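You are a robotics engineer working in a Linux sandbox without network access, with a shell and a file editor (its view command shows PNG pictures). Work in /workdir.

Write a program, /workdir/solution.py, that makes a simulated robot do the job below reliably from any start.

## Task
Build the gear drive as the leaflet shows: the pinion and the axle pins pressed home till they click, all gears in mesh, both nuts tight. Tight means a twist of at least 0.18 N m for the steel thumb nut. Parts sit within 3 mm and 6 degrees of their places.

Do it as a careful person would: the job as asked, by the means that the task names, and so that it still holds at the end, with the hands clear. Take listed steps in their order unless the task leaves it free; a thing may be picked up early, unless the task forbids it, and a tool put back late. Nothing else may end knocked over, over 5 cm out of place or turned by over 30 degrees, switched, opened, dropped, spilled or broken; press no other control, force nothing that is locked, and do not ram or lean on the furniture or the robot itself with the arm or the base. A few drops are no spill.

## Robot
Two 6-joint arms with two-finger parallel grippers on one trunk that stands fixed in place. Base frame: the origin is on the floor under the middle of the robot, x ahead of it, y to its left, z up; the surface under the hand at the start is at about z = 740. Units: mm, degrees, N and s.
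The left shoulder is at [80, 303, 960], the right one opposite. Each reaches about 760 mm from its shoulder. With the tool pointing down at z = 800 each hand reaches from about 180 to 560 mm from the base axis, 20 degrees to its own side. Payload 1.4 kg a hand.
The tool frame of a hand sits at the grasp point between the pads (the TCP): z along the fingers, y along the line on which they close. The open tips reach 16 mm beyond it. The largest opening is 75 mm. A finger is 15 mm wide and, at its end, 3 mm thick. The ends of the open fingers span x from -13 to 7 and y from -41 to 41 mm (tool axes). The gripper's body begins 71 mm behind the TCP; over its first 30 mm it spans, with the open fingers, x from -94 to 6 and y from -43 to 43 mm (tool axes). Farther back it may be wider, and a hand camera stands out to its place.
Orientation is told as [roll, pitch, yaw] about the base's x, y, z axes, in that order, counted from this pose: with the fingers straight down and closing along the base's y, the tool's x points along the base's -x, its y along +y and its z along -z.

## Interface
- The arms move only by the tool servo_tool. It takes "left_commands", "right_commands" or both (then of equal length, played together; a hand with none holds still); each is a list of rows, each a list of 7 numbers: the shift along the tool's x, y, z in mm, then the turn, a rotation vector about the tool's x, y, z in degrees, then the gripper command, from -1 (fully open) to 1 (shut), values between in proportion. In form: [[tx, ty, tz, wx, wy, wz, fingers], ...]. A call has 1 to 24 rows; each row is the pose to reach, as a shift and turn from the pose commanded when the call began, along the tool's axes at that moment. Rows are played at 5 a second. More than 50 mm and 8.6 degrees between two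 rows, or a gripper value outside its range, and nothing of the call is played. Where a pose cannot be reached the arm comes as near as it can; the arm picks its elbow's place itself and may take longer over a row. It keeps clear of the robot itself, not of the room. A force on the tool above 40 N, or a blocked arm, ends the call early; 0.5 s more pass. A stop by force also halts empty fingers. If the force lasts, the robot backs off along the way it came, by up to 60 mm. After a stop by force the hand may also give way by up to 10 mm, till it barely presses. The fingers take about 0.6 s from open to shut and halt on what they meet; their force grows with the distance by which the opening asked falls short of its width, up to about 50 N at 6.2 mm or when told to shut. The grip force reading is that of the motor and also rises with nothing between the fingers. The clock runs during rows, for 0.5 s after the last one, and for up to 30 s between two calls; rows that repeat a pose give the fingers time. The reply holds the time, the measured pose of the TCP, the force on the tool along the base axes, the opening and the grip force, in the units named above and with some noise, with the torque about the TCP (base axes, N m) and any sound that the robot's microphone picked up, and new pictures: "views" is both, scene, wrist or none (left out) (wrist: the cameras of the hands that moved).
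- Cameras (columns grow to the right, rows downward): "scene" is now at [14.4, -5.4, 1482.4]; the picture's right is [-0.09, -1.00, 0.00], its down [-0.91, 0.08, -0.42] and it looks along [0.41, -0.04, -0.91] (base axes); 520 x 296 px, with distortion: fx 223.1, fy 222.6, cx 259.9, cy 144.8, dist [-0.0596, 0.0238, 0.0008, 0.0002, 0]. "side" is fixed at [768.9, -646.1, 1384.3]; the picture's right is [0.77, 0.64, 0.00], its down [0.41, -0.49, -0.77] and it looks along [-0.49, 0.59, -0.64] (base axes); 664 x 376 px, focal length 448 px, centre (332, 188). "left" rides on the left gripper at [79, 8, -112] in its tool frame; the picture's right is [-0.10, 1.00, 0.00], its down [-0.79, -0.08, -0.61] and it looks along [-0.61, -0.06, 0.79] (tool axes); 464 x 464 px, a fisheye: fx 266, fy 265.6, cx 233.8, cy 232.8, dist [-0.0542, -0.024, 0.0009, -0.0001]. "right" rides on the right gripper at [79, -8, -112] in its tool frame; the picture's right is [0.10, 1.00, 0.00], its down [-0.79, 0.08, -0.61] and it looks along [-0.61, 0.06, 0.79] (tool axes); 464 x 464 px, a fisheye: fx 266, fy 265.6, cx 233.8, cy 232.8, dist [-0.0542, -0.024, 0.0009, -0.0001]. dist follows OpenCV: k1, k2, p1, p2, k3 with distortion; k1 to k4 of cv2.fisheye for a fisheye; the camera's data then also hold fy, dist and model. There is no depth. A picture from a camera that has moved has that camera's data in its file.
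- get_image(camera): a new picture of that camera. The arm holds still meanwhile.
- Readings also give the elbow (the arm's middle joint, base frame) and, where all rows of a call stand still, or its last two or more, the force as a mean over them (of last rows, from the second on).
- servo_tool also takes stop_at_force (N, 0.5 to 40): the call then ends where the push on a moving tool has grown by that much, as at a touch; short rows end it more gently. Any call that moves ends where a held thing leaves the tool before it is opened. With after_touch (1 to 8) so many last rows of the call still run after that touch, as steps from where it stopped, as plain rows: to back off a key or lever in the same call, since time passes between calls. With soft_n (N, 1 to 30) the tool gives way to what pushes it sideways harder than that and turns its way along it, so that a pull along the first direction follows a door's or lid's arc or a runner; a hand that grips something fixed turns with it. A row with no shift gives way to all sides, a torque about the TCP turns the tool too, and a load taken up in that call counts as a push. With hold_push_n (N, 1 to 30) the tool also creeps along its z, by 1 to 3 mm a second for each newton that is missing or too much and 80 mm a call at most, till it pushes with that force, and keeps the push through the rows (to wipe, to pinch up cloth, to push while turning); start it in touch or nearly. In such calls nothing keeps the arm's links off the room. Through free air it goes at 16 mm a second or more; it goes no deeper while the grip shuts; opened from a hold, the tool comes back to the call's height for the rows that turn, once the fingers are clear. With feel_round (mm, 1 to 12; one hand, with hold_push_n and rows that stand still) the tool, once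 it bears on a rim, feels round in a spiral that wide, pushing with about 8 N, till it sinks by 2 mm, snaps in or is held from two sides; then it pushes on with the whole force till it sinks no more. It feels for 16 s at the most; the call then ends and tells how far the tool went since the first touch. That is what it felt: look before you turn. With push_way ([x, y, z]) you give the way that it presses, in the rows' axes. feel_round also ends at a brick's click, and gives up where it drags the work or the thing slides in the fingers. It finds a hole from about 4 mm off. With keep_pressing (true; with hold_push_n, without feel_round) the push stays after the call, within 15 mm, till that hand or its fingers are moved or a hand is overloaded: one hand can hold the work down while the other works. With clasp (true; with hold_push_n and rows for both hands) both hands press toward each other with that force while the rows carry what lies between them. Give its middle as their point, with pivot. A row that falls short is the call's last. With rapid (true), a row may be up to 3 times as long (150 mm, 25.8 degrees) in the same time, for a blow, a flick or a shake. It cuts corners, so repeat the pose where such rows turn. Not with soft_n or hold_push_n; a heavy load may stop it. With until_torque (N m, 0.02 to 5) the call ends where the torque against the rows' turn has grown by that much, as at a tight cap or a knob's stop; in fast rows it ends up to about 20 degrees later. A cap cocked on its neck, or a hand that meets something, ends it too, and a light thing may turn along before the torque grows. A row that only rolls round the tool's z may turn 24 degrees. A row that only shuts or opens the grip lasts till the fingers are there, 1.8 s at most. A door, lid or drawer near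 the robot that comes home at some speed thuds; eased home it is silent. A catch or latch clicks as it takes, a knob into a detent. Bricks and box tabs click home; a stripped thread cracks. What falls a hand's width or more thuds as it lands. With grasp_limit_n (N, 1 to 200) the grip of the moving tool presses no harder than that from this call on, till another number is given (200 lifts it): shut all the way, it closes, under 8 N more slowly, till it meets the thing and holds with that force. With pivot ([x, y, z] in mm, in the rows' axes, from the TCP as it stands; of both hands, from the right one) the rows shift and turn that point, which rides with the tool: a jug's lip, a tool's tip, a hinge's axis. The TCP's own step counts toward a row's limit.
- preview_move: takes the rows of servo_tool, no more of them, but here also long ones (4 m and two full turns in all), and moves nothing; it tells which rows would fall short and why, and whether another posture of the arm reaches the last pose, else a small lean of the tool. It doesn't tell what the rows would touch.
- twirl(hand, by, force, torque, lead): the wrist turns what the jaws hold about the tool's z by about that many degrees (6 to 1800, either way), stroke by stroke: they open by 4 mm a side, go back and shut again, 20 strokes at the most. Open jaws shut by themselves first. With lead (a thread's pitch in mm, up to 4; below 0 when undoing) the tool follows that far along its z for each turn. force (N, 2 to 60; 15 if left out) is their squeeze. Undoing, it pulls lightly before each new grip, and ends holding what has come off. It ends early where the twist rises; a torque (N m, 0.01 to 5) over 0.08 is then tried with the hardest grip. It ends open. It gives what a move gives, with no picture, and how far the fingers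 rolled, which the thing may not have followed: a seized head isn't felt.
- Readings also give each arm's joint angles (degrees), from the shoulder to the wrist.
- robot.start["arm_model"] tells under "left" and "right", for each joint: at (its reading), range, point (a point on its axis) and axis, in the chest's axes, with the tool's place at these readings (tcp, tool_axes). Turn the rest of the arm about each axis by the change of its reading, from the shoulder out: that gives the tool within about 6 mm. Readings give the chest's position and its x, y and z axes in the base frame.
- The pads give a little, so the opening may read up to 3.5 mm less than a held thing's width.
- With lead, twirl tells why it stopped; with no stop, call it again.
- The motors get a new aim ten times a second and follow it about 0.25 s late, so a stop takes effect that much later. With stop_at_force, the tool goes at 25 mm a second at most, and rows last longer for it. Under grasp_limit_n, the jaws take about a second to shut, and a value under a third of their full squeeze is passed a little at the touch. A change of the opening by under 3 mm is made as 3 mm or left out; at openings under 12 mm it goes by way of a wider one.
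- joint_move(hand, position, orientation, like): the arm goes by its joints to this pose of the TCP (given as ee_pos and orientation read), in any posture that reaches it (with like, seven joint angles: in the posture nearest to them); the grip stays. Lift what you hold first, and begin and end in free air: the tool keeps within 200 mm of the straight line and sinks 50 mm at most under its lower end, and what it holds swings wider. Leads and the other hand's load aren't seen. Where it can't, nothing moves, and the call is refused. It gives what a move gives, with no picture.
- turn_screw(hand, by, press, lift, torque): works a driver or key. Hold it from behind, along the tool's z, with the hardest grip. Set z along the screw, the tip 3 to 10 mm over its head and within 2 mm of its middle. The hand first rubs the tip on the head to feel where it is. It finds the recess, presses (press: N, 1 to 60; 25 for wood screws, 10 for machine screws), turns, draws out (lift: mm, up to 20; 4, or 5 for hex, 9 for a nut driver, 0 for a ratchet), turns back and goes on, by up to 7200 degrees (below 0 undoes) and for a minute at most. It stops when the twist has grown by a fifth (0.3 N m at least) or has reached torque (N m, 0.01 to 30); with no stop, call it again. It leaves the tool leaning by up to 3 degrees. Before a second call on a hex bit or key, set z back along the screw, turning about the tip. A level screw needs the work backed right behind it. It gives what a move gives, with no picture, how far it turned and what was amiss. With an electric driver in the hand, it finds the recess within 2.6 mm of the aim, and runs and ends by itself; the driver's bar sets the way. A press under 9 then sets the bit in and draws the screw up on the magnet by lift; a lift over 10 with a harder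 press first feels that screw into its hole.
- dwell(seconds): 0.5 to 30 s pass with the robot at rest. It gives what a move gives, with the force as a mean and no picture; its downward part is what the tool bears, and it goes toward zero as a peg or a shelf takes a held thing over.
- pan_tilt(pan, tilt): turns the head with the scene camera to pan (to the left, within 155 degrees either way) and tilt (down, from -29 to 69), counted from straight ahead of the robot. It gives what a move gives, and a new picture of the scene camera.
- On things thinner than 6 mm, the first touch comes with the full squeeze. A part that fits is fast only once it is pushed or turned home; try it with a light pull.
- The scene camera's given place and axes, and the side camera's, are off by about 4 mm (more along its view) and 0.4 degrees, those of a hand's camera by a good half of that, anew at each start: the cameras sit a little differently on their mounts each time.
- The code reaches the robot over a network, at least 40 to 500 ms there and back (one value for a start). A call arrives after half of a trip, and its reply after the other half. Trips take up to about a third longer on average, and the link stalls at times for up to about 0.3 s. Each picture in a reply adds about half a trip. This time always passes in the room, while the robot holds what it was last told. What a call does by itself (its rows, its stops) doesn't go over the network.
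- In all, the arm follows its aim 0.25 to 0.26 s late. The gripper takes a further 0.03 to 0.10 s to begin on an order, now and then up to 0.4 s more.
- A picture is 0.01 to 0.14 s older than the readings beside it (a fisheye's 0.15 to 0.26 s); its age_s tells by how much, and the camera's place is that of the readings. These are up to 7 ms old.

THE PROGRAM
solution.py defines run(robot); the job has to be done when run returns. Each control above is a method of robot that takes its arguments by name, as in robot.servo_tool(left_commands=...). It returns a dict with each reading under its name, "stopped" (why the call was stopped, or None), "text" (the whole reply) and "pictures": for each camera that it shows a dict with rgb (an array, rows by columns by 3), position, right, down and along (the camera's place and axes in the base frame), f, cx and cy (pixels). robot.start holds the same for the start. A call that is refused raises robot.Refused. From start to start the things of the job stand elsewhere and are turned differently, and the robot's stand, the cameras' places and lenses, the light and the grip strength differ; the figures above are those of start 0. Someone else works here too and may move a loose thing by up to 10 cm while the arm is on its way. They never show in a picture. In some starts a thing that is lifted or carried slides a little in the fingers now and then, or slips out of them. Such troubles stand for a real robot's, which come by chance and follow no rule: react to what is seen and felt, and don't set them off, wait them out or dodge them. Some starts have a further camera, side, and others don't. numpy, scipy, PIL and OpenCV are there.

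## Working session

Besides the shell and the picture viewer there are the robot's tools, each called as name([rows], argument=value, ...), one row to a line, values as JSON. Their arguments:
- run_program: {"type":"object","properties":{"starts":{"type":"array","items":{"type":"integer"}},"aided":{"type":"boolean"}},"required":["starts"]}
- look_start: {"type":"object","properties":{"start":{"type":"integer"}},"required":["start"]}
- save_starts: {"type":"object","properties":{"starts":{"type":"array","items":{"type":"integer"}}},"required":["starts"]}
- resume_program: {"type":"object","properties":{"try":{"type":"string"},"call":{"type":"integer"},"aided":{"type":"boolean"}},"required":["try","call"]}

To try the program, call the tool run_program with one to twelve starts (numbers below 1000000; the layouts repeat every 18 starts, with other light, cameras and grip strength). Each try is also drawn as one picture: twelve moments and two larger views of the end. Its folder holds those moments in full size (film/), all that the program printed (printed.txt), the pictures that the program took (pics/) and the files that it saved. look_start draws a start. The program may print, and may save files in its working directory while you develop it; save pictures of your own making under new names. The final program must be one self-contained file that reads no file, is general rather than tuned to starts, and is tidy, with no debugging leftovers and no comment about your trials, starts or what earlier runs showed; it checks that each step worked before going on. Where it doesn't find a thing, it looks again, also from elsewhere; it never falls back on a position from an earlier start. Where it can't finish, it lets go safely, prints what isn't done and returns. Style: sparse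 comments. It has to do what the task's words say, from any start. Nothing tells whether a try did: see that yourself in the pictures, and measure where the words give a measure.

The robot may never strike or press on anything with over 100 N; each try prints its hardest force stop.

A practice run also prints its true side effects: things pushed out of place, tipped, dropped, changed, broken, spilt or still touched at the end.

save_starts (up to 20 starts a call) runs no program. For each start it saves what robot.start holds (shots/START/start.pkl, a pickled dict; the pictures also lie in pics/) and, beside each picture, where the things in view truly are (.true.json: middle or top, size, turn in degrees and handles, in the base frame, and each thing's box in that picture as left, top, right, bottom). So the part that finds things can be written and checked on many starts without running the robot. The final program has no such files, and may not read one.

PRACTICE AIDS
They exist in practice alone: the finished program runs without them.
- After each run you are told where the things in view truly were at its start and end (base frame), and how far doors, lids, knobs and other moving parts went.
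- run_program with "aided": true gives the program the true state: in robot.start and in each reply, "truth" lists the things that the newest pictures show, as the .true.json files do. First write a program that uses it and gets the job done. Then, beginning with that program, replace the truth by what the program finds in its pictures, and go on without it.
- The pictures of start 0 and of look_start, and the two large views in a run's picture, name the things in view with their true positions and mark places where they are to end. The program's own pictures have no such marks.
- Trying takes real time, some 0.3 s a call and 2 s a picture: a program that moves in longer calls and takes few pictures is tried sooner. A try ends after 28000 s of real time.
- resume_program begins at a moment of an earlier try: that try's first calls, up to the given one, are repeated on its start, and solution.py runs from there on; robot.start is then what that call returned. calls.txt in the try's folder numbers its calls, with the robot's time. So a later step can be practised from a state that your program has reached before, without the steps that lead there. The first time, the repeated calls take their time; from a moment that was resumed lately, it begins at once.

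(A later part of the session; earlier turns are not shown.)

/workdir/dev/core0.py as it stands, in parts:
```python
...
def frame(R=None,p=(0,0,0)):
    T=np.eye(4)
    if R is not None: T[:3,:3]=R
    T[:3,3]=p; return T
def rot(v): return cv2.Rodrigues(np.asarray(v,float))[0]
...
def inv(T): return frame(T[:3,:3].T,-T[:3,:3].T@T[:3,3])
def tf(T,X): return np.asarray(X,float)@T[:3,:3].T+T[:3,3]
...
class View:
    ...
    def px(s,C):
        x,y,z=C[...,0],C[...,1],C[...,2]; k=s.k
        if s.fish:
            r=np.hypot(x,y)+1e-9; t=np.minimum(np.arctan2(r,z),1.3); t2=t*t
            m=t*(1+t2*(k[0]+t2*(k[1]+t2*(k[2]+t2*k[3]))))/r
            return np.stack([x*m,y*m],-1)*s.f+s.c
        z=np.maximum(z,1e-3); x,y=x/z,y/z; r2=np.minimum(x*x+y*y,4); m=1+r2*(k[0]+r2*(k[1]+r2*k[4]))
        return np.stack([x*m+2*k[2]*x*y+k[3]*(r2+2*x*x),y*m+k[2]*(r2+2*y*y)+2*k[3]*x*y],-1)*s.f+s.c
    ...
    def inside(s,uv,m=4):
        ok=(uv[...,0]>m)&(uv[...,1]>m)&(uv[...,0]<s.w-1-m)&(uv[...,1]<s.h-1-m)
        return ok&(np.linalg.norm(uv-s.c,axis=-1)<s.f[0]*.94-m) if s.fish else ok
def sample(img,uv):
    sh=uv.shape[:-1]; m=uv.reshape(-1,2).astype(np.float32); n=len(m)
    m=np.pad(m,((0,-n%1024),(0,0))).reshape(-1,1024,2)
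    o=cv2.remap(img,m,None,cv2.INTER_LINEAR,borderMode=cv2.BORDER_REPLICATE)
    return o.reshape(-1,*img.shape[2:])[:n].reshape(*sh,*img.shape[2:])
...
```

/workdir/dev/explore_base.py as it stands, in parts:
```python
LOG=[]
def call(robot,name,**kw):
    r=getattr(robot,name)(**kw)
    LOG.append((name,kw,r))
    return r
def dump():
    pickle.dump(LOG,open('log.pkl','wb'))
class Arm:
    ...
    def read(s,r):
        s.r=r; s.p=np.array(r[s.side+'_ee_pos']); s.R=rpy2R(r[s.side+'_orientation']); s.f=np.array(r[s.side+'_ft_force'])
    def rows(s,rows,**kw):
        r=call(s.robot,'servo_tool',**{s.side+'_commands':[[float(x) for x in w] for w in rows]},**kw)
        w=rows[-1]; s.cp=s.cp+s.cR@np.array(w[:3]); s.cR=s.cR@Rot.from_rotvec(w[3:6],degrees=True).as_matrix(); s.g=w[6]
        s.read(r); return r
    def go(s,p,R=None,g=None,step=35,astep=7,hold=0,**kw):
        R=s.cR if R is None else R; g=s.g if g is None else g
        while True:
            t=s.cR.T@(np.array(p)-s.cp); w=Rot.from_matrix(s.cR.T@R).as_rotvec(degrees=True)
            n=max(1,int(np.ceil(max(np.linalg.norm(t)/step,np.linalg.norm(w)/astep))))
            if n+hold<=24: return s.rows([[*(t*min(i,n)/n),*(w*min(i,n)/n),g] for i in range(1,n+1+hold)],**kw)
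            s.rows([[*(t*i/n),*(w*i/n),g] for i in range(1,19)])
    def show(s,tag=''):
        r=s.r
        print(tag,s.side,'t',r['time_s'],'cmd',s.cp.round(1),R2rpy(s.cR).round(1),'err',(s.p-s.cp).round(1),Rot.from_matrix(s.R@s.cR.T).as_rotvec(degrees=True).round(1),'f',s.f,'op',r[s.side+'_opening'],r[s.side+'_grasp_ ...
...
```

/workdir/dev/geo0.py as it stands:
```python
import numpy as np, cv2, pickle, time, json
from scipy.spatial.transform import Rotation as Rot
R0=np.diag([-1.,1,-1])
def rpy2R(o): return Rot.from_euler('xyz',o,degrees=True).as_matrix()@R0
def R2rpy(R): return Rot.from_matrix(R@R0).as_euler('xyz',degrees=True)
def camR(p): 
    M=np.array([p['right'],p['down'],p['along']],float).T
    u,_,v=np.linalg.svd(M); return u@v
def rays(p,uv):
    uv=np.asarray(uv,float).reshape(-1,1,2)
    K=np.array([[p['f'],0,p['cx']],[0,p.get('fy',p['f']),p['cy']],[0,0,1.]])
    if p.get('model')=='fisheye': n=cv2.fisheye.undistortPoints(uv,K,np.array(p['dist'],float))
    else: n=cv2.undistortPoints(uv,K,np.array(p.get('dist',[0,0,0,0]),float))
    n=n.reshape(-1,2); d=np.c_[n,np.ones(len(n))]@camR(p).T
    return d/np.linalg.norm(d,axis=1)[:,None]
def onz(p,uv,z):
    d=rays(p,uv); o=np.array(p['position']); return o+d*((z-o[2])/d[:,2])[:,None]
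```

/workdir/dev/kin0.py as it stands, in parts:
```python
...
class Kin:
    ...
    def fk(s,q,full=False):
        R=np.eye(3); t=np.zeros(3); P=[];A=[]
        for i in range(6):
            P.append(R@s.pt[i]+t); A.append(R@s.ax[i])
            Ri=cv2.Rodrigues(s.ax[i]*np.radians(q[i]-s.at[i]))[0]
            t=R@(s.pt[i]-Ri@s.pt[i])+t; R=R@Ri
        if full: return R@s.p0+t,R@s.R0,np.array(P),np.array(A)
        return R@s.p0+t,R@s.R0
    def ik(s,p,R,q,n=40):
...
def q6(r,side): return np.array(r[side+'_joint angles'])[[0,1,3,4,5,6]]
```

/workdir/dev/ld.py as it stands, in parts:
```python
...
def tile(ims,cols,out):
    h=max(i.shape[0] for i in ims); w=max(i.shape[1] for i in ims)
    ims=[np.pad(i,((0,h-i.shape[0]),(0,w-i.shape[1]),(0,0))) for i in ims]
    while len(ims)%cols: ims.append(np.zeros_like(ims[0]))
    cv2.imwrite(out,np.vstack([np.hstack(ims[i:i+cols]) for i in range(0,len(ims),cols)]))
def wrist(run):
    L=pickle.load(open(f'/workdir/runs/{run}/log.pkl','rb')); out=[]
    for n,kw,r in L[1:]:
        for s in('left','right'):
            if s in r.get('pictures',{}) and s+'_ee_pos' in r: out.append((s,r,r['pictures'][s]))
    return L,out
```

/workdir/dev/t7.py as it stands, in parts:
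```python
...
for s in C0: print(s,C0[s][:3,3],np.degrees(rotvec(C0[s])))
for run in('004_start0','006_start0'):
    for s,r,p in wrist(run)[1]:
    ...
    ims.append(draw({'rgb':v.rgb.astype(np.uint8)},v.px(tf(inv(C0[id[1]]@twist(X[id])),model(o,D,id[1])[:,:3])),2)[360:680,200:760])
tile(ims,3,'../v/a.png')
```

```bash
cd /workdir && cat > dev/e6.py <<'E'
def run(robot):
    LOG.append(('start',{},robot.start))
    np.set_printoptions(suppress=True,precision=2,linewidth=190)
    A=Arm(robot,'right'); A.K=Kin(robot.start['arm_model']['right']); K=A.K
    def q(): return K.ik(A.p,A.R,q6(A.r,'right'))[0]
    def jm(p,o):
        r=call(robot,'joint_move',hand='right',position=p,orientation=o); A.cp,A.cR=np.array(p,float),rpy2R(o); A.read(r); return K.ik(A.cp,A.cR,q())[0]
    def extra(r): return {k:v for k,v in r.items() if k not in robot.start}
    try:
        for o in ([0,0,0],[0,-20,20]):
            jm([450,-200,860],o); A.go([450,-200,785],g=1,hold=4); A.show()
            for k in range(10):
                r=A.go(A.cp+[0,0,-5],hold=3); qq=q(); qc=K.ik(A.cp,A.cR,qq)[0]; p,R,P,Ax=K.fk(qq,True)
                f=np.array(r['right_mean force']); t=np.array(r['right_torque']); tau=np.cross(Ax,p-P)@f/1000+Ax@t
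                print('press',A.p,A.p-A.cp,f,t,'dq',qc-qq,'tau',tau,'k',-tau/np.radians(qc-qq),r['stopped'])
                if r['stopped']: break
            A.go([450,-200,800]); jm([450,-200,775],o); A.show()
            for F in (5,20):
                r=A.rows([[0,0,0,0,0,0,1]]*12,hold_push_n=F,push_way=[float(x) for x in A.cR.T@[0,0,-1]]); A.show(); print(extra(r),R2rpy(A.R),A.p)
                A.rows([[0,0,0,0,0,0,1]]*4); A.show(); print(R2rpy(A.R),A.p)
            print(r['text'])
            A.go(A.cp+[0,0,40]); A.show()
            jm([450,-200,795],o); A.show()
            r=A.go(A.cp+[0,0,-45],stop_at_force=5,step=5); A.show(); print(extra(r),R2rpy(A.R),A.p)
            print(r['text'])
            A.rows([[0,0,0,0,0,0,1]]*4); A.show(); print(R2rpy(A.R),A.p)
            A.go(A.cp+[0,0,60])
    finally: dump()
E
cat dev/geo0.py <(tail -n +2 dev/kin0.py) dev/explore_base.py dev/e6.py > solution.py
```

```text
(no output)
```

run_program(starts=[0])

```text
start 0: the program ran to its end; ended at 72 s after 46 calls; force stops 0; side effects: none; picture: runs/008_start0/film.png
truly, at the start (base frame, mm): red gear motor middle [278.0, -335.0, 767.0], turned -74.0 degrees; yellow spacer middle [171.0, 101.0, 755.0], turned -55.0 degrees; yellow gear middle [451.0, 53.0, 765.0], turned -70.0 degrees; orange spacer middle [543.0, -79.0, 759.0], turned -168.0 degrees; orange gear middle [292.0, 261.0, 761.0], turned -123.0 degrees; blue spacer middle [252.0, 40.0, 763.0], turned 8.0 degrees; blue gear middle [444.0, -84.0, 757.0], turned 132.0 degrees; black sleeve middle [480.0, 185.0, 779.0], turned 30.0 degrees; black sleeve middle [258.0, 123.0, 779.0], turned 178.0 degrees; bridge bar middle [220.0, -110.0, 764.0], turned -90.0 degrees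; white pinion middle [494.0, -274.0, 758.0], turned -71.0 degrees; axle pin middle [340.0, -310.0, 783.0], turned -90.0 degrees; axle pin middle [340.0, -360.0, 783.0], turned -90.0 degrees; axle pin middle [340.0, -410.0, 783.0], turned -90.0 degrees; steel thumb nut middle [406.0, -423.0, 755.0], turned 0.0 degrees; steel thumb nut middle [240.0, -448.0, 755.0], turned 70.0 degrees
truly, at the end (base frame, mm): red gear motor middle [278.0, -335.0, 767.0], turned -74.0 degrees; yellow spacer middle [171.0, 101.0, 755.0], turned -55.0 degrees; yellow gear middle [451.0, 53.0, 765.0], turned -70.0 degrees; orange spacer middle [543.0, -79.0, 759.0], turned -168.0 degrees; orange gear middle [292.0, 261.0, 761.0], turned -123.0 degrees; blue spacer middle [252.0, 40.0, 763.0], turned 8.0 degrees; blue gear middle [444.0, -84.0, 757.0], turned 132.0 degrees; black sleeve middle [480.0, 185.0, 779.0], turned 30.0 degrees; black sleeve middle [258.0, 123.0, 779.0], turned 178.0 degrees; bridge bar middle [220.0, -110.0, 764.0], turned -90.0 degrees; white pinion middle [494.0, -274.0, 758.0], turned -71.0 degrees; axle pin middle [340.0, -310.0, 783.0], turned -90.0 degrees; axle pin middle [340.0, -360.0, 783.0], turned -90.0 degrees; axle pin middle [340.0, -410.0, 783.0], turned -90.0 degrees; steel thumb nut middle [406.0, -423.0, 755.0], turned 0.0 degrees; steel thumb nut middle [240.0, -448.0, 755.0], turned 70.0 degrees
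-0.6 -20.7  19.5] [ 454.2 -200.4  759.7]
 right t 65.0 cmd [ 450. -200.  775.] [  0. -20.  20.] err [  4.3  -0.4 -15.3] [-0.3 -0.8 -0.7] f [-8.9 -2.7 21.4] op 0.0 38.9 None
[ -0.6 -20.7  19.5] [ 454.3 -200.4  759.7]
time_s: 63.6
left_ee_pos: [316.4, 347.8, 963.6]
left_orientation: [0.4, 1.0, 0.6]
left_ft_force: [0.0, -0.5, -0.6]
left_mean force: [-0.08, -0.01, 0.16]
left_torque: [-0.01, 0.01, 0.02]
left_opening: 75.0
left_grasp_force: 0.0
left_joint angles: [-8.9, 8.0, 0.0, 99.9, 73.0, 90.5, -8.2]
left_elbow: [116.1, 308.9, 1221.0]
right_ee_pos: [454.2, -200.4, 759.7]
right_orientation: [-0.6, -20.7, 19.5]
right_ft_force: [-7.1, -3.1, 21.2]
right_mean force: [-6.6, -2.08, 18.3]
right_torque: [-0.02, 0.08, -0.02]
right_opening: 0.0
right_grasp_force: 38.8
right_joint angles: [14.2, 36.7, 0.0, 109.9, 12.7, 88.7, -5.0]
right_elbow: [232.9, -256.2, 1172.0]
right joints allow a turn about the tool's z of: [130.0, -110.0]
chest position: [-0.5, 0.1, 960.0]
chest axes: [[1.0, 0.0, 0.0005], [0.0, 1.0, -0.0001], [-0.0005, 0.0001, 1.0]]
head pan, tilt: [-5.2, 65.5]
 right t 66.1 cmd [ 450. -200.  815.] [  0. -20.  20.] err [  4.3  -0.7 -54.8] [-0.2 -0.9 -0.7] f [ 2.2  0.7 -0.1] op 0.0 38.8 None
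 right t 67.0 cmd [ 450. -200.  795.] [  0. -20.  20.] err [-0.6 -1.9 -9. ] [-0.4 -0.  -0.6] f [0.1 0.5 1.3] op 0.0 38.8 None
 right t 69.5 cmd [ 450. -200.  750.] [  0. -20.  20.] err [ 3.5 -0.6 10.3] [-0.2 -0.7 -0.7] f [0.9 0.1 1.7] op 0.0 38.6 None
{"right joints allow a turn about the tool's z of": [130.0, -110.0]} [ -0.5 -20.6  19.5] [ 453.5 -200.6  760.3]
time_s: 69.5
left_ee_pos: [316.4, 347.8, 963.6]
left_orientation: [0.4, 1.0, 0.6]
left_ft_force: [0.1, -0.9, 0.2]
left_torque: [0.0, 0.0, 0.02]
left_opening: 75.0
left_grasp_force: 0.0
left_joint angles: [-8.9, 8.0, 0.0, 99.9, 73.0, 90.5, -8.2]
left_elbow: [116.1, 308.9, 1221.0]
right_ee_pos: [453.5, -200.6, 760.3]
right_orientation: [-0.5, -20.6, 19.5]
right_ft_force: [0.9, 0.1, 1.7]
right_torque: [-0.03, 0.02, -0.03]
right_opening: 0.0
right_grasp_force: 38.6
right_joint angles: [14.2, 36.6, 0.0, 110.0, 12.9, 88.6, -5.0]
right_elbow: [232.2, -257.1, 1172.1]
right joints allow a turn about the tool's z of: [130.0, -110.0]
chest position: [-0.1, -0.0, 960.0]
chest axes: [[1.0, 0.0, 0.0], [0.0, 1.0, 0.0], [0.0, 0.0, 1.0]]
head pan, tilt: [-5.2, 65.5]
 right t 70.9 cmd [ 450. -200.  750.] [  0. -20.  20.] err [ 3.5 -0.6 10.3] [-0.2 -0.7 -0.7] f [-0.8 -0.9  4.3] op 0.0 38.6 None
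[ -0.5 -20.6  19.5] [ 453.5 -200.6  760.3]
```

```bash
cd /workdir && grep -E '^(press| right t|\{|\[)' runs/008_start0/printed.txt
```

```text
 right t 3.3 cmd [ 450. -200.  785.] [0. 0. 0.] err [1.4 2.3 9.5] [ 0.4 -0.8  0.8] f [ 0.5 -0.7  0.6] op 0.0 38.9 None
press [ 452.9 -197.3  791.4] [ 2.9  2.7 11.4] [ 0.   -0.22  0.58] [ 0.01 -0.02  0.05] dq [-0.28  1.61  0.08 -0.44  0.13  0.52] tau [-0.04 -0.24 -0.12  0.01  0.02 -0.06] k [ -7.44   8.43  80.15   1.62 -10.25   6.53] None
press [ 453.  -197.4  786.1] [ 3.   2.6 11.1] [-0.18  0.02  0.85] [0.03 0.   0.01] dq [-0.25  1.5   0.19 -0.53  0.15  0.45] tau [ 0.04 -0.31 -0.11  0.07 -0.05 -0.01] k [ 8.39 11.63 33.01  7.18 18.08  1.03] None
press [ 453.  -197.2  779.4] [3.  2.8 9.4] [-0.04  0.04  0.56] [-0.02  0.    0.  ] dq [-0.28  1.34  0.06 -0.24  0.15  0.52] tau [ 0.02 -0.21 -0.09  0.03  0.01  0.  ] k [ 4.03  8.79 87.67  7.84 -2.19 -0.17] None
press [ 453.2 -197.3  775.4] [ 3.2  2.7 10.4] [0.12 0.09 0.59] [0.01 0.02 0.  ] dq [-0.25  1.45  0.12 -0.41  0.15  0.45] tau [ 0.02 -0.24 -0.14  0.01 -0.03  0.  ] k [ 5.19  9.36 65.93  0.92 11.38 -0.57] None
press [ 453.1 -197.2  769.8] [3.1 2.8 9.8] [-0.12  0.1   0.84] [0.02 0.02 0.02] dq [-0.27  1.42  0.01 -0.28  0.15  0.43] tau [ 0.07 -0.29 -0.11  0.07 -0.05 -0.01] k [ 15.19  11.76 426.26  14.49  20.25   1.95] None
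press [ 452.9 -197.1  765.4] [ 2.9  2.9 10.4] [0.05 0.02 2.66] [-0.01 -0.01  0.04] dq [-0.29  1.55 -0.07 -0.32  0.15  0.41] tau [ 0.04 -1.04 -0.51  0.08 -0.02 -0.04] k [   8.48   38.67 -401.56   14.76    6.36    5.34] None
press [ 452.9 -197.3  765.3] [ 2.9  2.7 15.3] [-1.   -0.39  5.45] [0.   0.   0.01] dq [-0.26  2.14  0.06 -1.04  0.15  0.44] tau [-0.04 -1.9  -0.61  0.46 -0.03 -0.02] k [ -8.81  50.76 602.46  25.57  11.31   3.26] None
press [ 452.9 -197.3  765.2] [ 2.9  2.7 20.2] [-1.2   0.08  7.34] [-0.01  0.04  0.01] dq [-0.26  2.65  0.34 -1.92  0.17  0.45] tau [ 0.16 -2.57 -0.88  0.6  -0.13 -0.  ] k [ 36.92  55.58 148.78  17.91  43.69   0.44] None
press [ 452.9 -197.1  765.1] [ 2.9  2.9 25.1] [-2.07 -0.69  9.19] [0.02 0.01 0.  ] dq [-0.28  3.25  0.46 -2.64  0.17  0.42] tau [-0.06 -3.12 -0.88  0.88 -0.08 -0.03] k [-11.86  55.05 109.9   19.14  27.18   3.53] None
press [ 452.8 -196.8  765. ] [ 2.8  3.2 30. ] [-2.65 -0.73 11.64] [0.   0.02 0.01] dq [-0.32  3.87  0.52 -3.33  0.17  0.38] tau [-0.   -3.94 -1.11  1.13 -0.11 -0.04] k [ -0.58  58.23 121.23  19.42  35.36   5.56] None
 right t 19.9 cmd [ 450. -200.  775.] [0. 0. 0.] err [ 2.8  2.3 12.2] [ 0.4 -0.8  0.6] f [ 0.3 -0.1  1.3] op 0.0 39.3 None
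 right t 22.9 cmd [ 450. -200.  775.] [0. 0. 0.] err [ 3.9  2.7 -9.5] [ 0.4 -1.   0.6] f [-0.2  0.   6.2] op 0.0 38.6 None
{'left_mean force': [-0.2, -0.02, -0.09], 'right_mean force': [-0.12, -0.18, 2.86], "right joints allow a turn about the tool's z of": [100.0, -130.0]} [ 0.4 -1.   0.6] [ 453.9 -197.3  765.5]
 right t 24.4 cmd [ 450. -200.  775.] [0. 0. 0.] err [ 3.9  2.7 -9.5] [ 0.4 -1.   0.6] f [-0.4  0.1  6.6] op 0.0 38.6 None
[ 0.4 -1.   0.6] [ 453.9 -197.3  765.5]
 right t 27.4 cmd [ 450. -200.  775.] [0. 0. 0.] err [  3.9   2.9 -10. ] [ 0.4 -0.8  0.6] f [-3.7 -0.7 19.8] op 0.0 38.9 None
{'left_mean force': [0.01, -0.02, 0.07], 'right_mean force': [-2.98, -1.1, 15.72], "right joints allow a turn about the tool's z of": [100.0, -130.0]} [ 0.4 -0.8  0.6] [ 453.9 -197.1  765. ]
 right t 28.9 cmd [ 450. -200.  775.] [0. 0. 0.] err [  3.9   2.9 -10. ] [ 0.4 -0.8  0.6] f [-3.8 -1.5 19.2] op 0.0 38.7 None
[ 0.4 -0.8  0.6] [ 453.9 -197.1  765. ]
 right t 30.0 cmd [ 450. -200.  815.] [0. 0. 0.] err [  4.    2.8 -49.4] [ 0.4 -0.8  0.6] f [0.  0.8 5.9] op 0.0 38.7 None
 right t 30.9 cmd [ 450. -200.  795.] [0. 0. 0.] err [ -6.    0.5 -15.7] [-0.1  1.4  0.6] f [-0.5  0.3 -0.2] op 0.0 38.8 None
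 right t 33.7 cmd [ 450. -200.  750.] [0. 0. 0.] err [ 4.5  3.1 15.7] [ 0.5 -0.8  0.6] f [0.3 0.5 1.8] op 0.0 38.6 stopped in row 9 (right hand): the force on the tool changed by as much as was asked; the commanded pose now lies on the row's line, as far along as the tool got
{"right joints allow a turn about the tool's z of": [100.0, -130.0], 'stopped in row 9 (right hand)': "the force on the tool changed by as much as was asked; the commanded pose now lies on the row's line, as far along as the tool got"} [ 0.5 -0.8  0.6] [ 454.5 -196.9  765.7]
 right t 35.2 cmd [ 450. -200.  750.] [0. 0. 0.] err [ 4.5  3.1 15.8] [ 0.5 -0.8  0.6] f [0.4 0.3 1.1] op 0.0 39.2 None
[ 0.5 -0.8  0.6] [ 454.5 -196.9  765.8]
 right t 39.4 cmd [ 450. -200.  785.] [  0. -20.  20.] err [ 3.5 -2.2  5.6] [-0.3 -0.6 -1. ] f [-0.4 -0.3  0.6] op 0.0 38.1 None
press [ 455.3 -201.7  788.4] [ 5.3 -1.7  8.4] [0.06 0.02 1.1 ] [-0.01  0.   -0.01] dq [ 0.18  0.92  0.64 -0.59 -0.73 -0.61] tau [-0.01 -0.43 -0.29 -0.06  0.01  0.01] k [ 2.53 27.12 26.18 -6.02  0.93  0.51] None
press [ 455.4 -201.5  784.7] [ 5.4 -1.5  9.7] [-0.11 -0.2   0.68] [-0.03  0.04 -0.03] dq [ 0.15  1.03  0.85 -1.01 -0.75 -0.64] tau [-0.1  -0.19 -0.06  0.05  0.06  0.02] k [36.96 10.57  3.89  3.02  4.33  1.36] None
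press [ 455.6 -201.4  778.4] [ 5.6 -1.4  8.4] [-0.08 -0.24  0.59] [-0.01  0.04 -0.03] dq [ 0.15  0.84  0.81 -0.78 -0.72 -0.54] tau [-0.12 -0.16 -0.05  0.05  0.05  0.02] k [44.82 11.06  3.25  3.49  3.7   2.09] None
press [ 455.5 -201.4  774.8] [ 5.5 -1.4  9.8] [ 0.27 -0.36  0.73] [ 0.01  0.04 -0.05] dq [ 0.15  1.08  0.81 -1.03 -0.72 -0.55] tau [-0.22 -0.28 -0.21 -0.04  0.07  0.04] k [85.89 14.79 14.62 -2.11  5.48  3.68] None
press [ 455.9 -201.3  769.5] [ 5.9 -1.3  9.5] [-0.09 -0.11  0.86] [-0.04 -0.02 -0.03] dq [ 0.15  1.    0.88 -1.02 -0.72 -0.55] tau [-0.06 -0.32 -0.17 -0.02  0.07  0.01] k [25.37 18.47 10.74 -1.15  5.24  0.91] None
press [ 455.3 -201.2  764.5] [ 5.3 -1.2  9.5] [ 0.36 -0.05  0.75] [-0.02  0.03 -0.04] dq [ 0.11  1.12  0.68 -0.93 -0.73 -0.58] tau [-0.1  -0.32 -0.28 -0.08  0.05  0.03] k [49.44 16.56 23.43 -4.95  3.78  2.58] None
press [ 455.6 -201.   760. ] [ 5.6 -1.  10. ] [-0.22 -0.53  2.52] [-0.01  0.08 -0.03] dq [ 0.09  1.16  0.76 -1.05 -0.74 -0.6 ] tau [-0.22 -0.83 -0.36  0.05  0.08  0.01] k [134.58  40.88  27.     2.77   6.1    1.27] None
press [ 455.5 -200.9  759.9] [ 5.5 -0.9 14.9] [-1.52 -1.33  6.92] [ 0.    0.04 -0.02] dq [ 0.07  1.93  0.86 -1.92 -0.74 -0.61] tau [-0.4  -2.28 -0.81  0.17  0.15 -0.01] k [302.47  67.76  54.12   4.92  11.71  -1.26] None
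press [ 455.5 -200.9  759.8] [ 5.5 -0.9 19.8] [-3.   -1.55 10.08] [0.05 0.03 0.  ] dq [ 0.07  2.7   0.96 -2.79 -0.74 -0.61] tau [-0.32 -3.23 -0.94  0.36  0.08 -0.01] k [241.63  68.56  56.52   7.42   5.98  -0.52] None
press [ 455.5 -200.9  759.8] [ 5.5 -0.9 24.8] [-4.35 -1.86 12.66] [ 0.    0.08 -0.03] dq [ 0.07  3.5   1.04 -3.67 -0.74 -0.61] tau [-0.33 -3.9  -0.91  0.64  0.12  0.02] k [256.12  63.79  50.02  10.01   9.09   1.53] None
 right t 56.0 cmd [ 450. -200.  775.] [  0. -20.  20.] err [ 2.6 -1.   9.1] [-0.3 -0.4 -0.7] f [-0.8 -0.5 -0.1] op 0.0 38.2 None
 right t 59.0 cmd [ 450. -200.  775.] [  0. -20.  20.] err [  4.2  -0.5 -15. ] [-0.3 -0.8 -0.7] f [-1.7 -1.5  7.3] op 0.0 38.5 None
{'left_mean force': [0.01, -0.04, 0.09], 'right_mean force': [-0.72, -0.33, 2.59], "right joints allow a turn about the tool's z of": [130.0, -110.0]} [ -0.6 -20.7  19.5] [ 454.2 -200.5  760. ]
 right t 60.5 cmd [ 450. -200.  775.] [  0. -20.  20.] err [  4.2  -0.5 -15. ] [-0.3 -0.8 -0.7] f [-2.4 -0.2  8.8] op 0.0 38.6 None
[ -0.6 -20.7  19.5] [ 454.2 -200.5  760. ]
 right t 63.6 cmd [ 450. -200.  775.] [  0. -20.  20.] err [  4.2  -0.4 -15.3] [-0.3 -0.8 -0.7] f [-7.1 -3.1 21.2] op 0.0 38.8 None
{'left_mean force': [-0.08, -0.01, 0.16], 'right_mean force': [-6.6, -2.08, 18.3], "right joints allow a turn about the tool's z of": [130.0, -110.0]} [ -0.6 -20.7  19.5] [ 454.2 -200.4  759.7]
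 right t 65.0 cmd [ 450. -200.  775.] [  0. -20.  20.] err [  4.3  -0.4 -15.3] [-0.3 -0.8 -0.7] f [-8.9 -2.7 21.4] op 0.0 38.9 None
[ -0.6 -20.7  19.5] [ 454.3 -200.4  759.7]
 right t 66.1 cmd [ 450. -200.  815.] [  0. -20.  20.] err [  4.3  -0.7 -54.8] [-0.2 -0.9 -0.7] f [ 2.2  0.7 -0.1] op 0.0 38.8 None
 right t 67.0 cmd [ 450. -200.  795.] [  0. -20.  20.] err [-0.6 -1.9 -9. ] [-0.4 -0.  -0.6] f [0.1 0.5 1.3] op 0.0 38.8 None
 right t 69.5 cmd [ 450. -200.  750.] [  0. -20.  20.] err [ 3.5 -0.6 10.3] [-0.2 -0.7 -0.7] f [0.9 0.1 1.7] op 0.0 38.6 None
{"right joints allow a turn about the tool's z of": [130.0, -110.0]} [ -0.5 -20.6  19.5] [ 453.5 -200.6  760.3]
 right t 70.9 cmd [ 450. -200.  750.] [  0. -20.  20.] err [ 3.5 -0.6 10.3] [-0.2 -0.7 -0.7] f [-0.8 -0.9  4.3] op 0.0 38.6 None
[ -0.5 -20.6  19.5] [ 453.5 -200.6  760.3]
```

```bash
cd /workdir/dev && cat e2.py | head -60; python3 - <<'E'
from ld import *
L,W=wrist('004_start0')
ims=[]
for i,(s,r,p) in enumerate(W):
    im=cv2.resize(p['rgb'][::-1,::-1,::-1][130:],None,fx=.5,fy=.5,interpolation=cv2.INTER_AREA).copy(); cv2.putText(im,str(i),(3,16),0,.6,(0,255,0),2); ims.append(im)
tile(ims,8,'../v/a.png'); print(len(W))
E
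```

```text
def run(robot):
    LOG.append(('start',{},robot.start))
    A=Arm(robot,'right'); B=Arm(robot,'left')
    for a in (A,B): a.K=Kin(robot.start['arm_model'][a.side])
    def jm(a,p,R):
        r=call(robot,'joint_move',hand=a.side,position=[float(x) for x in p],orientation=[float(x) for x in R2rpy(R)])
        a.cp,a.cR=np.array(p,float),R; a.read(r); a.show('jm')
    def look(a,obj,tilt,yaw,h,back=25,g=-1):
        R=rpy2R([0,-tilt,yaw]); fw=np.array([np.cos(np.radians(yaw)),np.sin(np.radians(yaw)),0])
        p=np.array([obj[0],obj[1],h])+fw*back
        q,e=a.K.ik(p,R,q6(a.r,a.side)); q2,e2=a.K.ik(np.array([p[0],p[1],900]),R,q)
        if e>.1 or e2>.1: print('unreachable',obj,tilt,yaw); return
        if a.cp[2]<899: a.go([a.cp[0],a.cp[1],900],g=g)
        a.go([p[0],p[1],900],R,g=g); a.go(p,R,hold=3,views='wrist'); a.show(str(obj))
    try:
        jm(A,[300,-400,950],rpy2R([0,0,0])); jm(B,[300,400,950],rpy2R([0,0,0]))
        call(robot,'pan_tilt',pan=0,tilt=65)
        for obj,t,y,h,b in [((340,-110),0,0,870,40),((340,-110),0,40,870,40),((340,-110),0,90,870,40),((340,-110),0,-40,870,40),((340,-110),20,0,870,30),((340,-110),20,60,870,30),((340,-110),40,30,890,30),
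                            ((340,-60),0,0,810,60),((340,-160),0,0,810,60),((340,-60),25,0,830,40),((340,-160),25,0,830,40),((340,-225),20,0,865,30),((340,-225),35,20,875,30),
                            ((278,-335),0,0,840,60),((278,-335),0,90,825,70),((278,-335),0,-70,825,70),((278,-335),25,90,845,30),
                            ((494,-274),20,0,790,25),((494,-274),35,0,795,20),((406,-423),20,-60,790,25),((406,-423),35,-50,795,20),((340,-360),30,0,850,10),
                            ((444,-84),20,0,800,35),((444,-84),20,80,860,35),((220,-180),0,0,800,60),((220,-50),0,0,800,60)]:
            look(A,obj,t,y,h,b)
        A.go([A.cp[0],A.cp[1],920]); A.go([300,-400,950],rpy2R([0,0,0]))
        for obj,t,y,h,b in [((340,-110),15,-50,870,20),((340,-110),30,-50,870,30),((340,-110),30,-20,870,30),((340,-60),15,-90,870,20),((340,-60),10,-10,870,20),((340,-60),40,-50,890,40),
                            ((451,53),15,0,805,35),((451,53),35,0,810,25),((292,261),0,0,795,50),((292,261),35,0,805,25),((480,185),25,0,830,25),((252,40),20,0,800,20),((252,40),0,0,800,50),((200,160),0,0,830,50)]:
            look(B,obj,t,y,h,b)
        for g in (0,.5,1):
            B.go([300,300,900],g=g,hold=5,views='wrist'); B.show()
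            A.go(A.cp,g=g,hold=5,views='wrist'); A.show()
    finally: dump()
46
```

View /workdir/v/a.png

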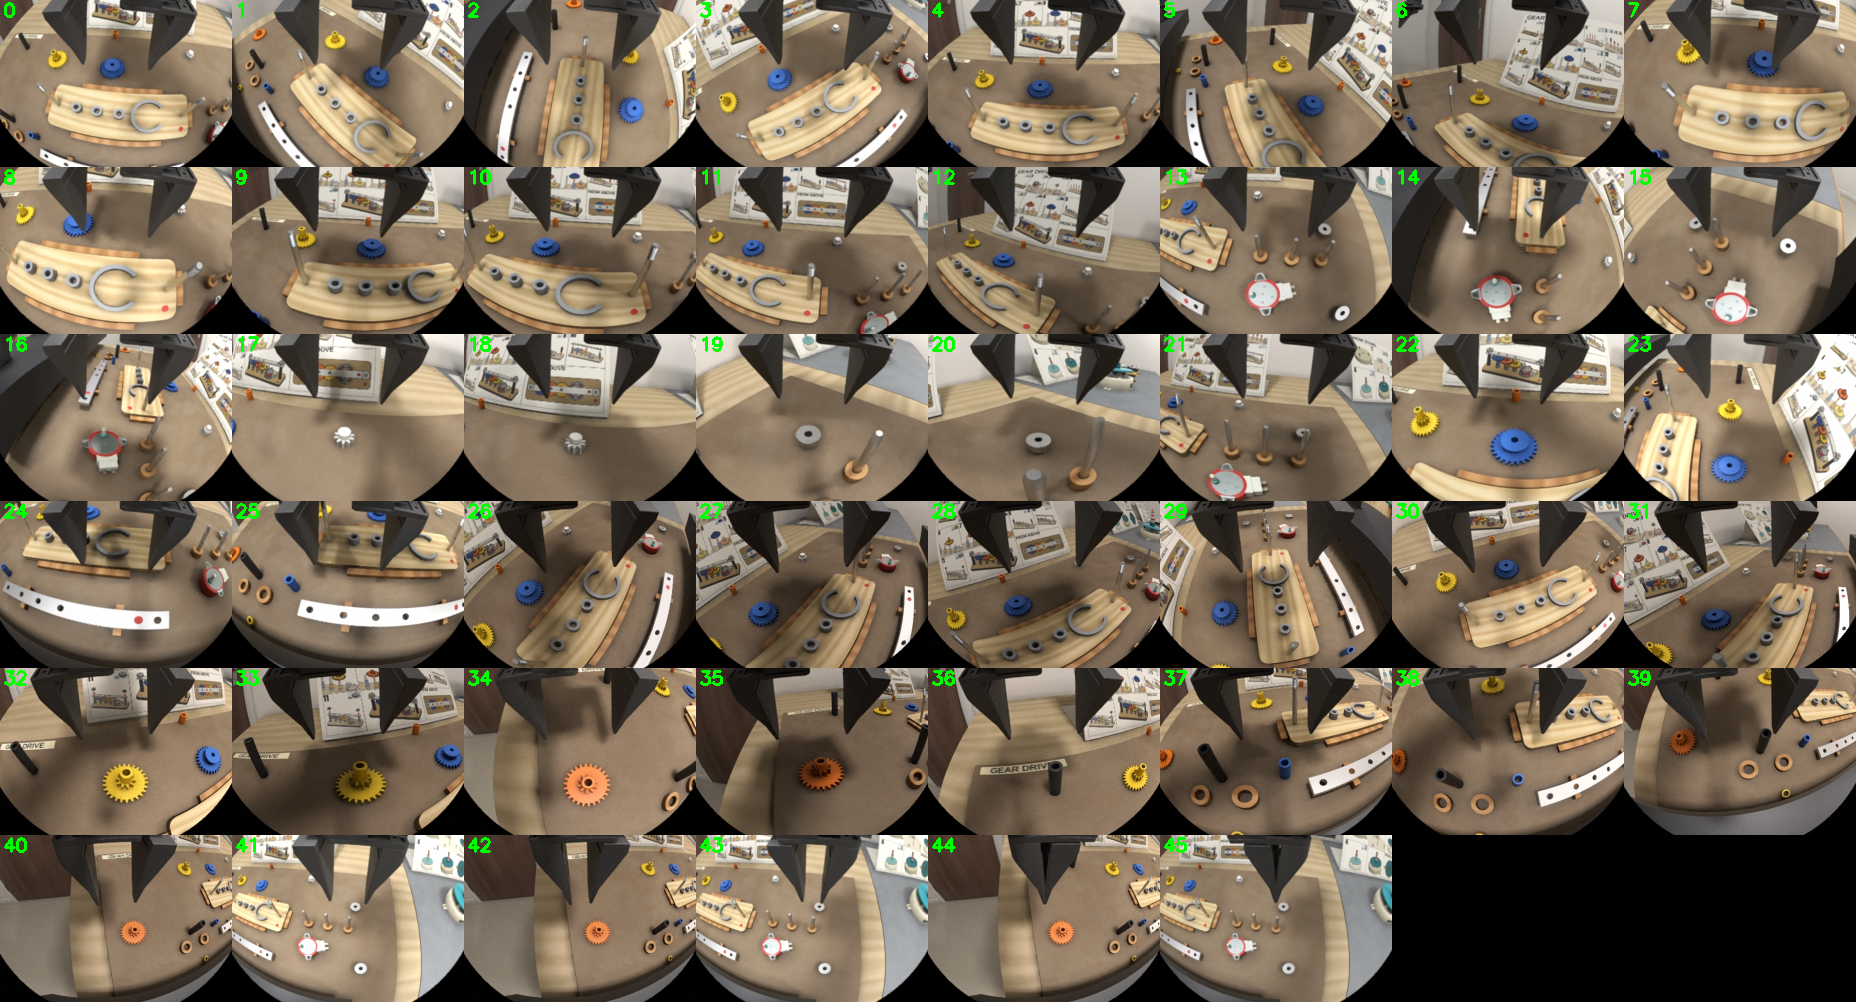

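```bash
cd /workdir/dev && python3 - <<'E'
from ld import *
L,W=wrist('004_start0')
ims=[]
def crop(i,x,y,h):
    # x,y in sheet tile px
    im=W[i][2]['rgb'][::-1,::-1,::-1]; X,Y=int(x*2),int(y*2+130)
    im=np.pad(im,((100,100),(100,100),(0,0)))[Y+100-h:Y+100+h,X+100-h:X+100+h]
    im=cv2.resize(im,(310,310),interpolation=cv2.INTER_CUBIC); im=(255*(im/255.)**.75).astype(np.uint8); cv2.putText(im,str(i),(3,16),0,.6,(0,255,0),2); ims.append(im)
for a in [(13,108,127,60),(14,104,130,60),(15,105,135,60),(16,105,115,60),(21,70,148,60),(24,215,78,50),(17,112,101,30),(18,111,109,30),(20,110,107,35),(20,162,120,80),(19,170,120,65),(22,122,112,55),(32,125,113,52),(33,128,114,58),(34,123,116,52),(35,125,105,52),(36,127,110,42),(37,125,101,30),(9,62,88,65),(10,185,95,65),(9,130,122,40),(9,190,118,50),(24,140,120,70),(25,100,112,70)]: crop(*a)
tile(ims,6,'../v/a.png')
E
```

```text
(no output)
```

View /workdir/v/a.png

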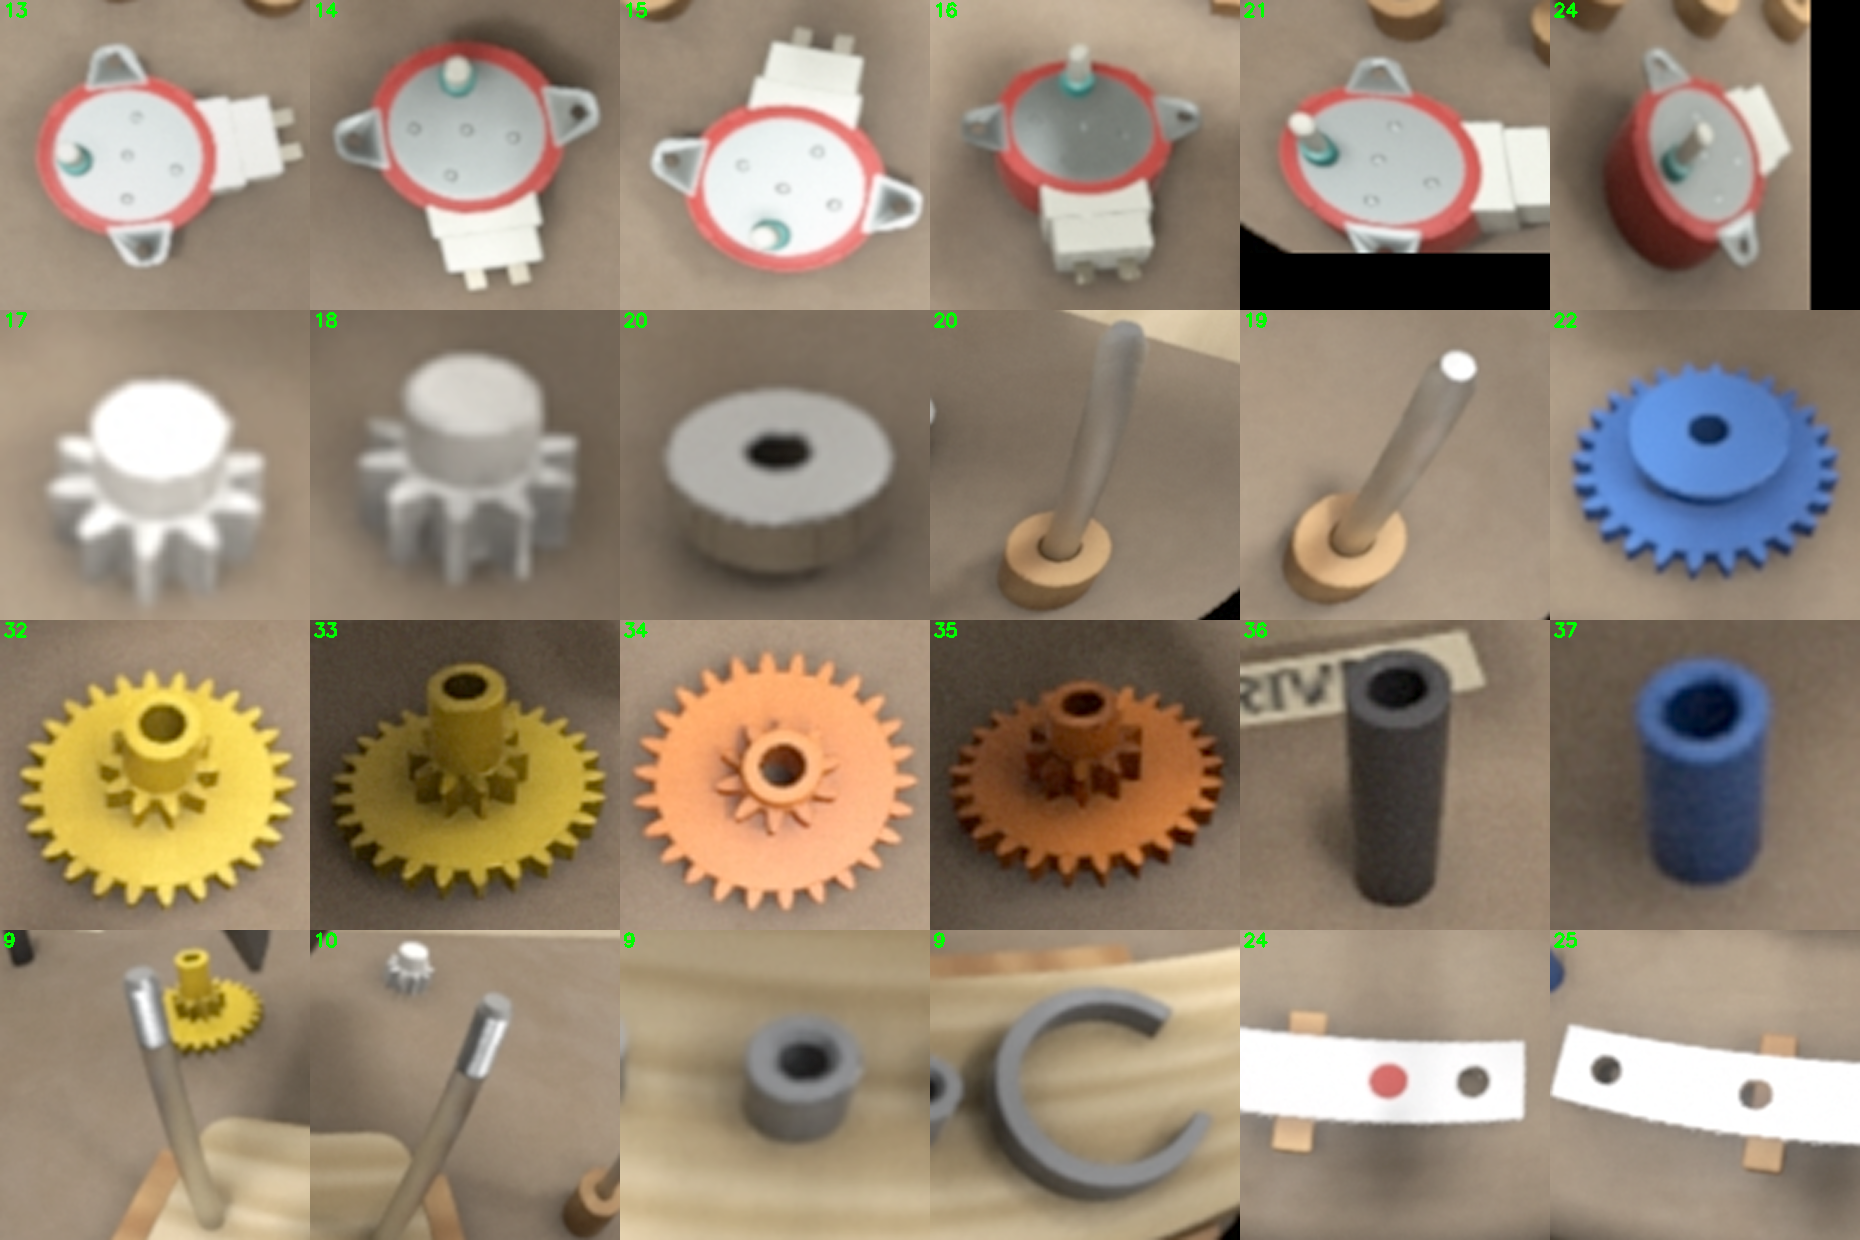

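```bash
cd /workdir/dev && python3 - <<'E'
from ld import *
from core0 import *
st=pickle.load(open('../shots/0/start.pkl','rb'))
print(st['arm_model']['right']); print([k for k in st]); print({k:v for k,v in st['pictures']['scene'].items() if k!='rgb'})
import glob
for s in range(18):
    st=pickle.load(open(f'../shots/{s}/start.pkl','rb'))
    th=json.load(open(f'../shots/{s}/pics/000_scene.true.json'))['things']
    bar=[t for t in th if 'bar' in t['name']][0]['centre']
    B=frame(rot([0,0,-np.pi/2]),(bar[0]+120,bar[1],749))
    o=''
    for cam in('scene','left','right'):
        v=View(st['pictures'][cam]); g=np.array([(u,w,0) for u in range(-400,400,20) for w in range(-100,190,20)]); C=tf(inv(v.T)@B,g); uv=v.px(C); ok=v.inside(uv)&(C[:,2]>0)
        if cam!='scene': ok&=uv[:,1]<185
        c=np.median(sample(v.rgb,uv[ok]),0) if ok.sum()>5 else np.ones(3); o+=f' {cam} {ok.sum():3d} {c.round(0)} {np.log(c[[0,2]]/c[1])}'
    print(s,st['head pan, tilt'],st['chest position'],o)
E
```

```text
{'at': [-25.13, 5.66, 0.0, 101.9, 72.44, 90.72, -24.45], 'range': [[-148.0, 173.0], [-88.0, 118.0], [0.0, 0.0], [2.0, 175.0], [-88.0, 88.0], [2.0, 178.0], [-118.0, 118.0]], 'point': [[60.0, -300.0, -40.9], [78.1, -308.5, 0.0], [78.1, -308.5, 0.0], [101.7, -319.5, 262.7], [329.6, -426.4, 246.0], [365.3, -443.2, 172.0], [329.4, -426.8, 136.7]], 'axis': [[0.0, 0.0, 1.0], [0.4246, 0.9054, 0.0], [0.0, 0.0, 0.0], [0.4246, 0.9054, 0.0], [0.4246, 0.9054, 0.0], [-0.9054, 0.4246, 0.0002], [-0.0055, -0.0114, -0.9999]], 'slides': [False, False, False, False, False, False, False], 'tcp': [284.6, -427.8, 5.9], 'tool_axes': [[-0.9999, 0.0118, 0.0054], [0.0118, 0.9999, -0.0114], [-0.0055, -0.0114, -0.9999]]}
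['stopped', 'text', 'time_s', 'left_ee_pos', 'left_orientation', 'left_ft_force', 'left_torque', 'left_opening', 'left_grasp_force', 'left_joint angles', 'left_elbow', 'right_ee_pos', 'right_orientation', 'right_ft_force', 'right_torque', 'right_opening', 'right_grasp_force', 'right_joint angles', 'right_elbow', 'chest position', 'chest axes', 'head pan, tilt', 'pictures', 'arm_model']
{'position': array([  14.4,   -5.4, 1482.4]), 'right': array([-0.09, -1.  ,  0.  ]), 'down': array([-0.91,  0.08, -0.42]), 'along': array([ 0.41, -0.04, -0.91]), 'f': 223.1, 'cx': 259.9, 'cy': 144.8, 'fy': 222.6, 'dist': array([-0.06,  0.02,  0.  ,  0.  ,  0.  ]), 'model': 'radial', 'age_s': 0.039}
0 [-5.2, 65.5] [-0.1, -0.0, 960.0]  scene 600 [138. 124. 104.] [ 0.11 -0.18] left 131 [164. 138. 112.] [ 0.17 -0.21] right 145 [157. 137. 112.] [ 0.13 -0.2 ]
1 [-8.1, 62.8] [0.0, -0.1, 960.1]  scene 600 [137. 126. 105.] [ 0.08 -0.19] left  38 [129. 123. 100.] [ 0.05 -0.21] right  73 [82. 76. 60.] [ 0.08 -0.23]
2 [-2.0, 60.6] [0.0, 0.1, 959.9]  scene 600 [118. 101.  81.] [ 0.15 -0.23] left 131 [129. 110.  83.] [ 0.16 -0.27] right 113 [128. 108.  84.] [ 0.18 -0.24]
3 [-2.5, 60.4] [-0.1, 0.0, 959.9]  scene 600 [144. 126. 100.] [ 0.14 -0.23] left  42 [162. 140. 104.] [ 0.15 -0.3 ] right  33 [109.  94.  75.] [ 0.15 -0.22]
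4 [4.2, 65.8] [0.1, 0.1, 960.0]  scene 600 [147. 134. 114.] [ 0.09 -0.16] left 150 [123. 108.  90.] [ 0.13 -0.18] right 210 [170. 150. 124.] [ 0.13 -0.19]
5 [-9.5, 66.2] [-0.1, -0.1, 960.1]  scene 600 [124. 107.  86.] [ 0.15 -0.22] left 236 [139. 123. 101.] [ 0.12 -0.2 ] right 188 [143. 127. 104.] [ 0.12 -0.2 ]
6 [2.9, 62.4] [0.1, 0.2, 960.0]  scene 600 [128. 107.  84.] [ 0.17 -0.24] left 118 [166. 144. 107.] [ 0.14 -0.3 ] right 157 [142. 117.  87.] [ 0.19 -0.29]
7 [7.6, 63.0] [0.1, 0.1, 960.0]  scene 600 [131. 124. 110.] [ 0.05 -0.12] left   6 [135. 123. 104.] [ 0.1  -0.16] right  72 [133. 117.  95.] [ 0.13 -0.21]
8 [-4.0, 50.9] [-0.0, -0.1, 959.8]  scene 600 [140. 126.  96.] [ 0.11 -0.26] left   0 [1. 1. 1.] [0. 0.] right   0 [1. 1. 1.] [0. 0.]
9 [0.9, 63.4] [-0.1, 0.0, 960.1]  scene 600 [119. 102.  82.] [ 0.16 -0.21] left 214 [159. 134. 104.] [ 0.17 -0.25] right 186 [140. 124.  96.] [ 0.12 -0.26]
10 [-3.8, 58.1] [0.1, -0.1, 960.0]  scene 600 [150. 132. 105.] [ 0.12 -0.23] left   0 [1. 1. 1.] [0. 0.] right   5 [1. 1. 1.] [0. 0.]
11 [-10.1, 61.5] [0.1, -0.1, 960.1]  scene 600 [150. 134. 114.] [ 0.12 -0.16] left   0 [1. 1. 1.] [0. 0.] right   0 [1. 1. 1.] [0. 0.]
12 [0.1, 57.8] [-0.1, 0.1, 959.9]  scene 600 [147. 132. 108.] [ 0.11 -0.2 ] left   0 [1. 1. 1.] [0. 0.] right  34 [144. 126. 103.] [ 0.13 -0.21]
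13 [0.3, 59.2] [0.0, -0.1, 960.0]  scene 600 [169. 139. 107.] [ 0.19 -0.27] left  11 [165. 144. 117.] [ 0.14 -0.21] right 135 [120.  93.  72.] [ 0.26 -0.25]
14 [-1.5, 58.9] [0.1, -0.1, 960.1]  scene 600 [161. 142. 111.] [ 0.12 -0.25] left  30 [162. 142. 113.] [ 0.13 -0.23] right  88 [136. 115.  90.] [ 0.17 -0.25]
15 [-7.0, 62.9] [-0.1, -0.1, 960.0]  scene 600 [143. 126. 105.] [ 0.13 -0.18] left 145 [144. 130. 107.] [ 0.1 -0.2] right 157 [139. 128. 106.] [ 0.08 -0.18]
16 [-9.8, 62.9] [-0.0, 0.1, 960.0]  scene 600 [164. 141. 117.] [ 0.15 -0.19] left   0 [1. 1. 1.] [0. 0.] right  67 [152. 128. 104.] [ 0.17 -0.21]
17 [-21.9, 67.8] [0.1, -0.1, 959.8]  scene 600 [144. 126.  99.] [ 0.13 -0.24] left  62 [145. 127. 102.] [ 0.13 -0.22] right 168 [156. 138. 109.] [ 0.12 -0.24]
```

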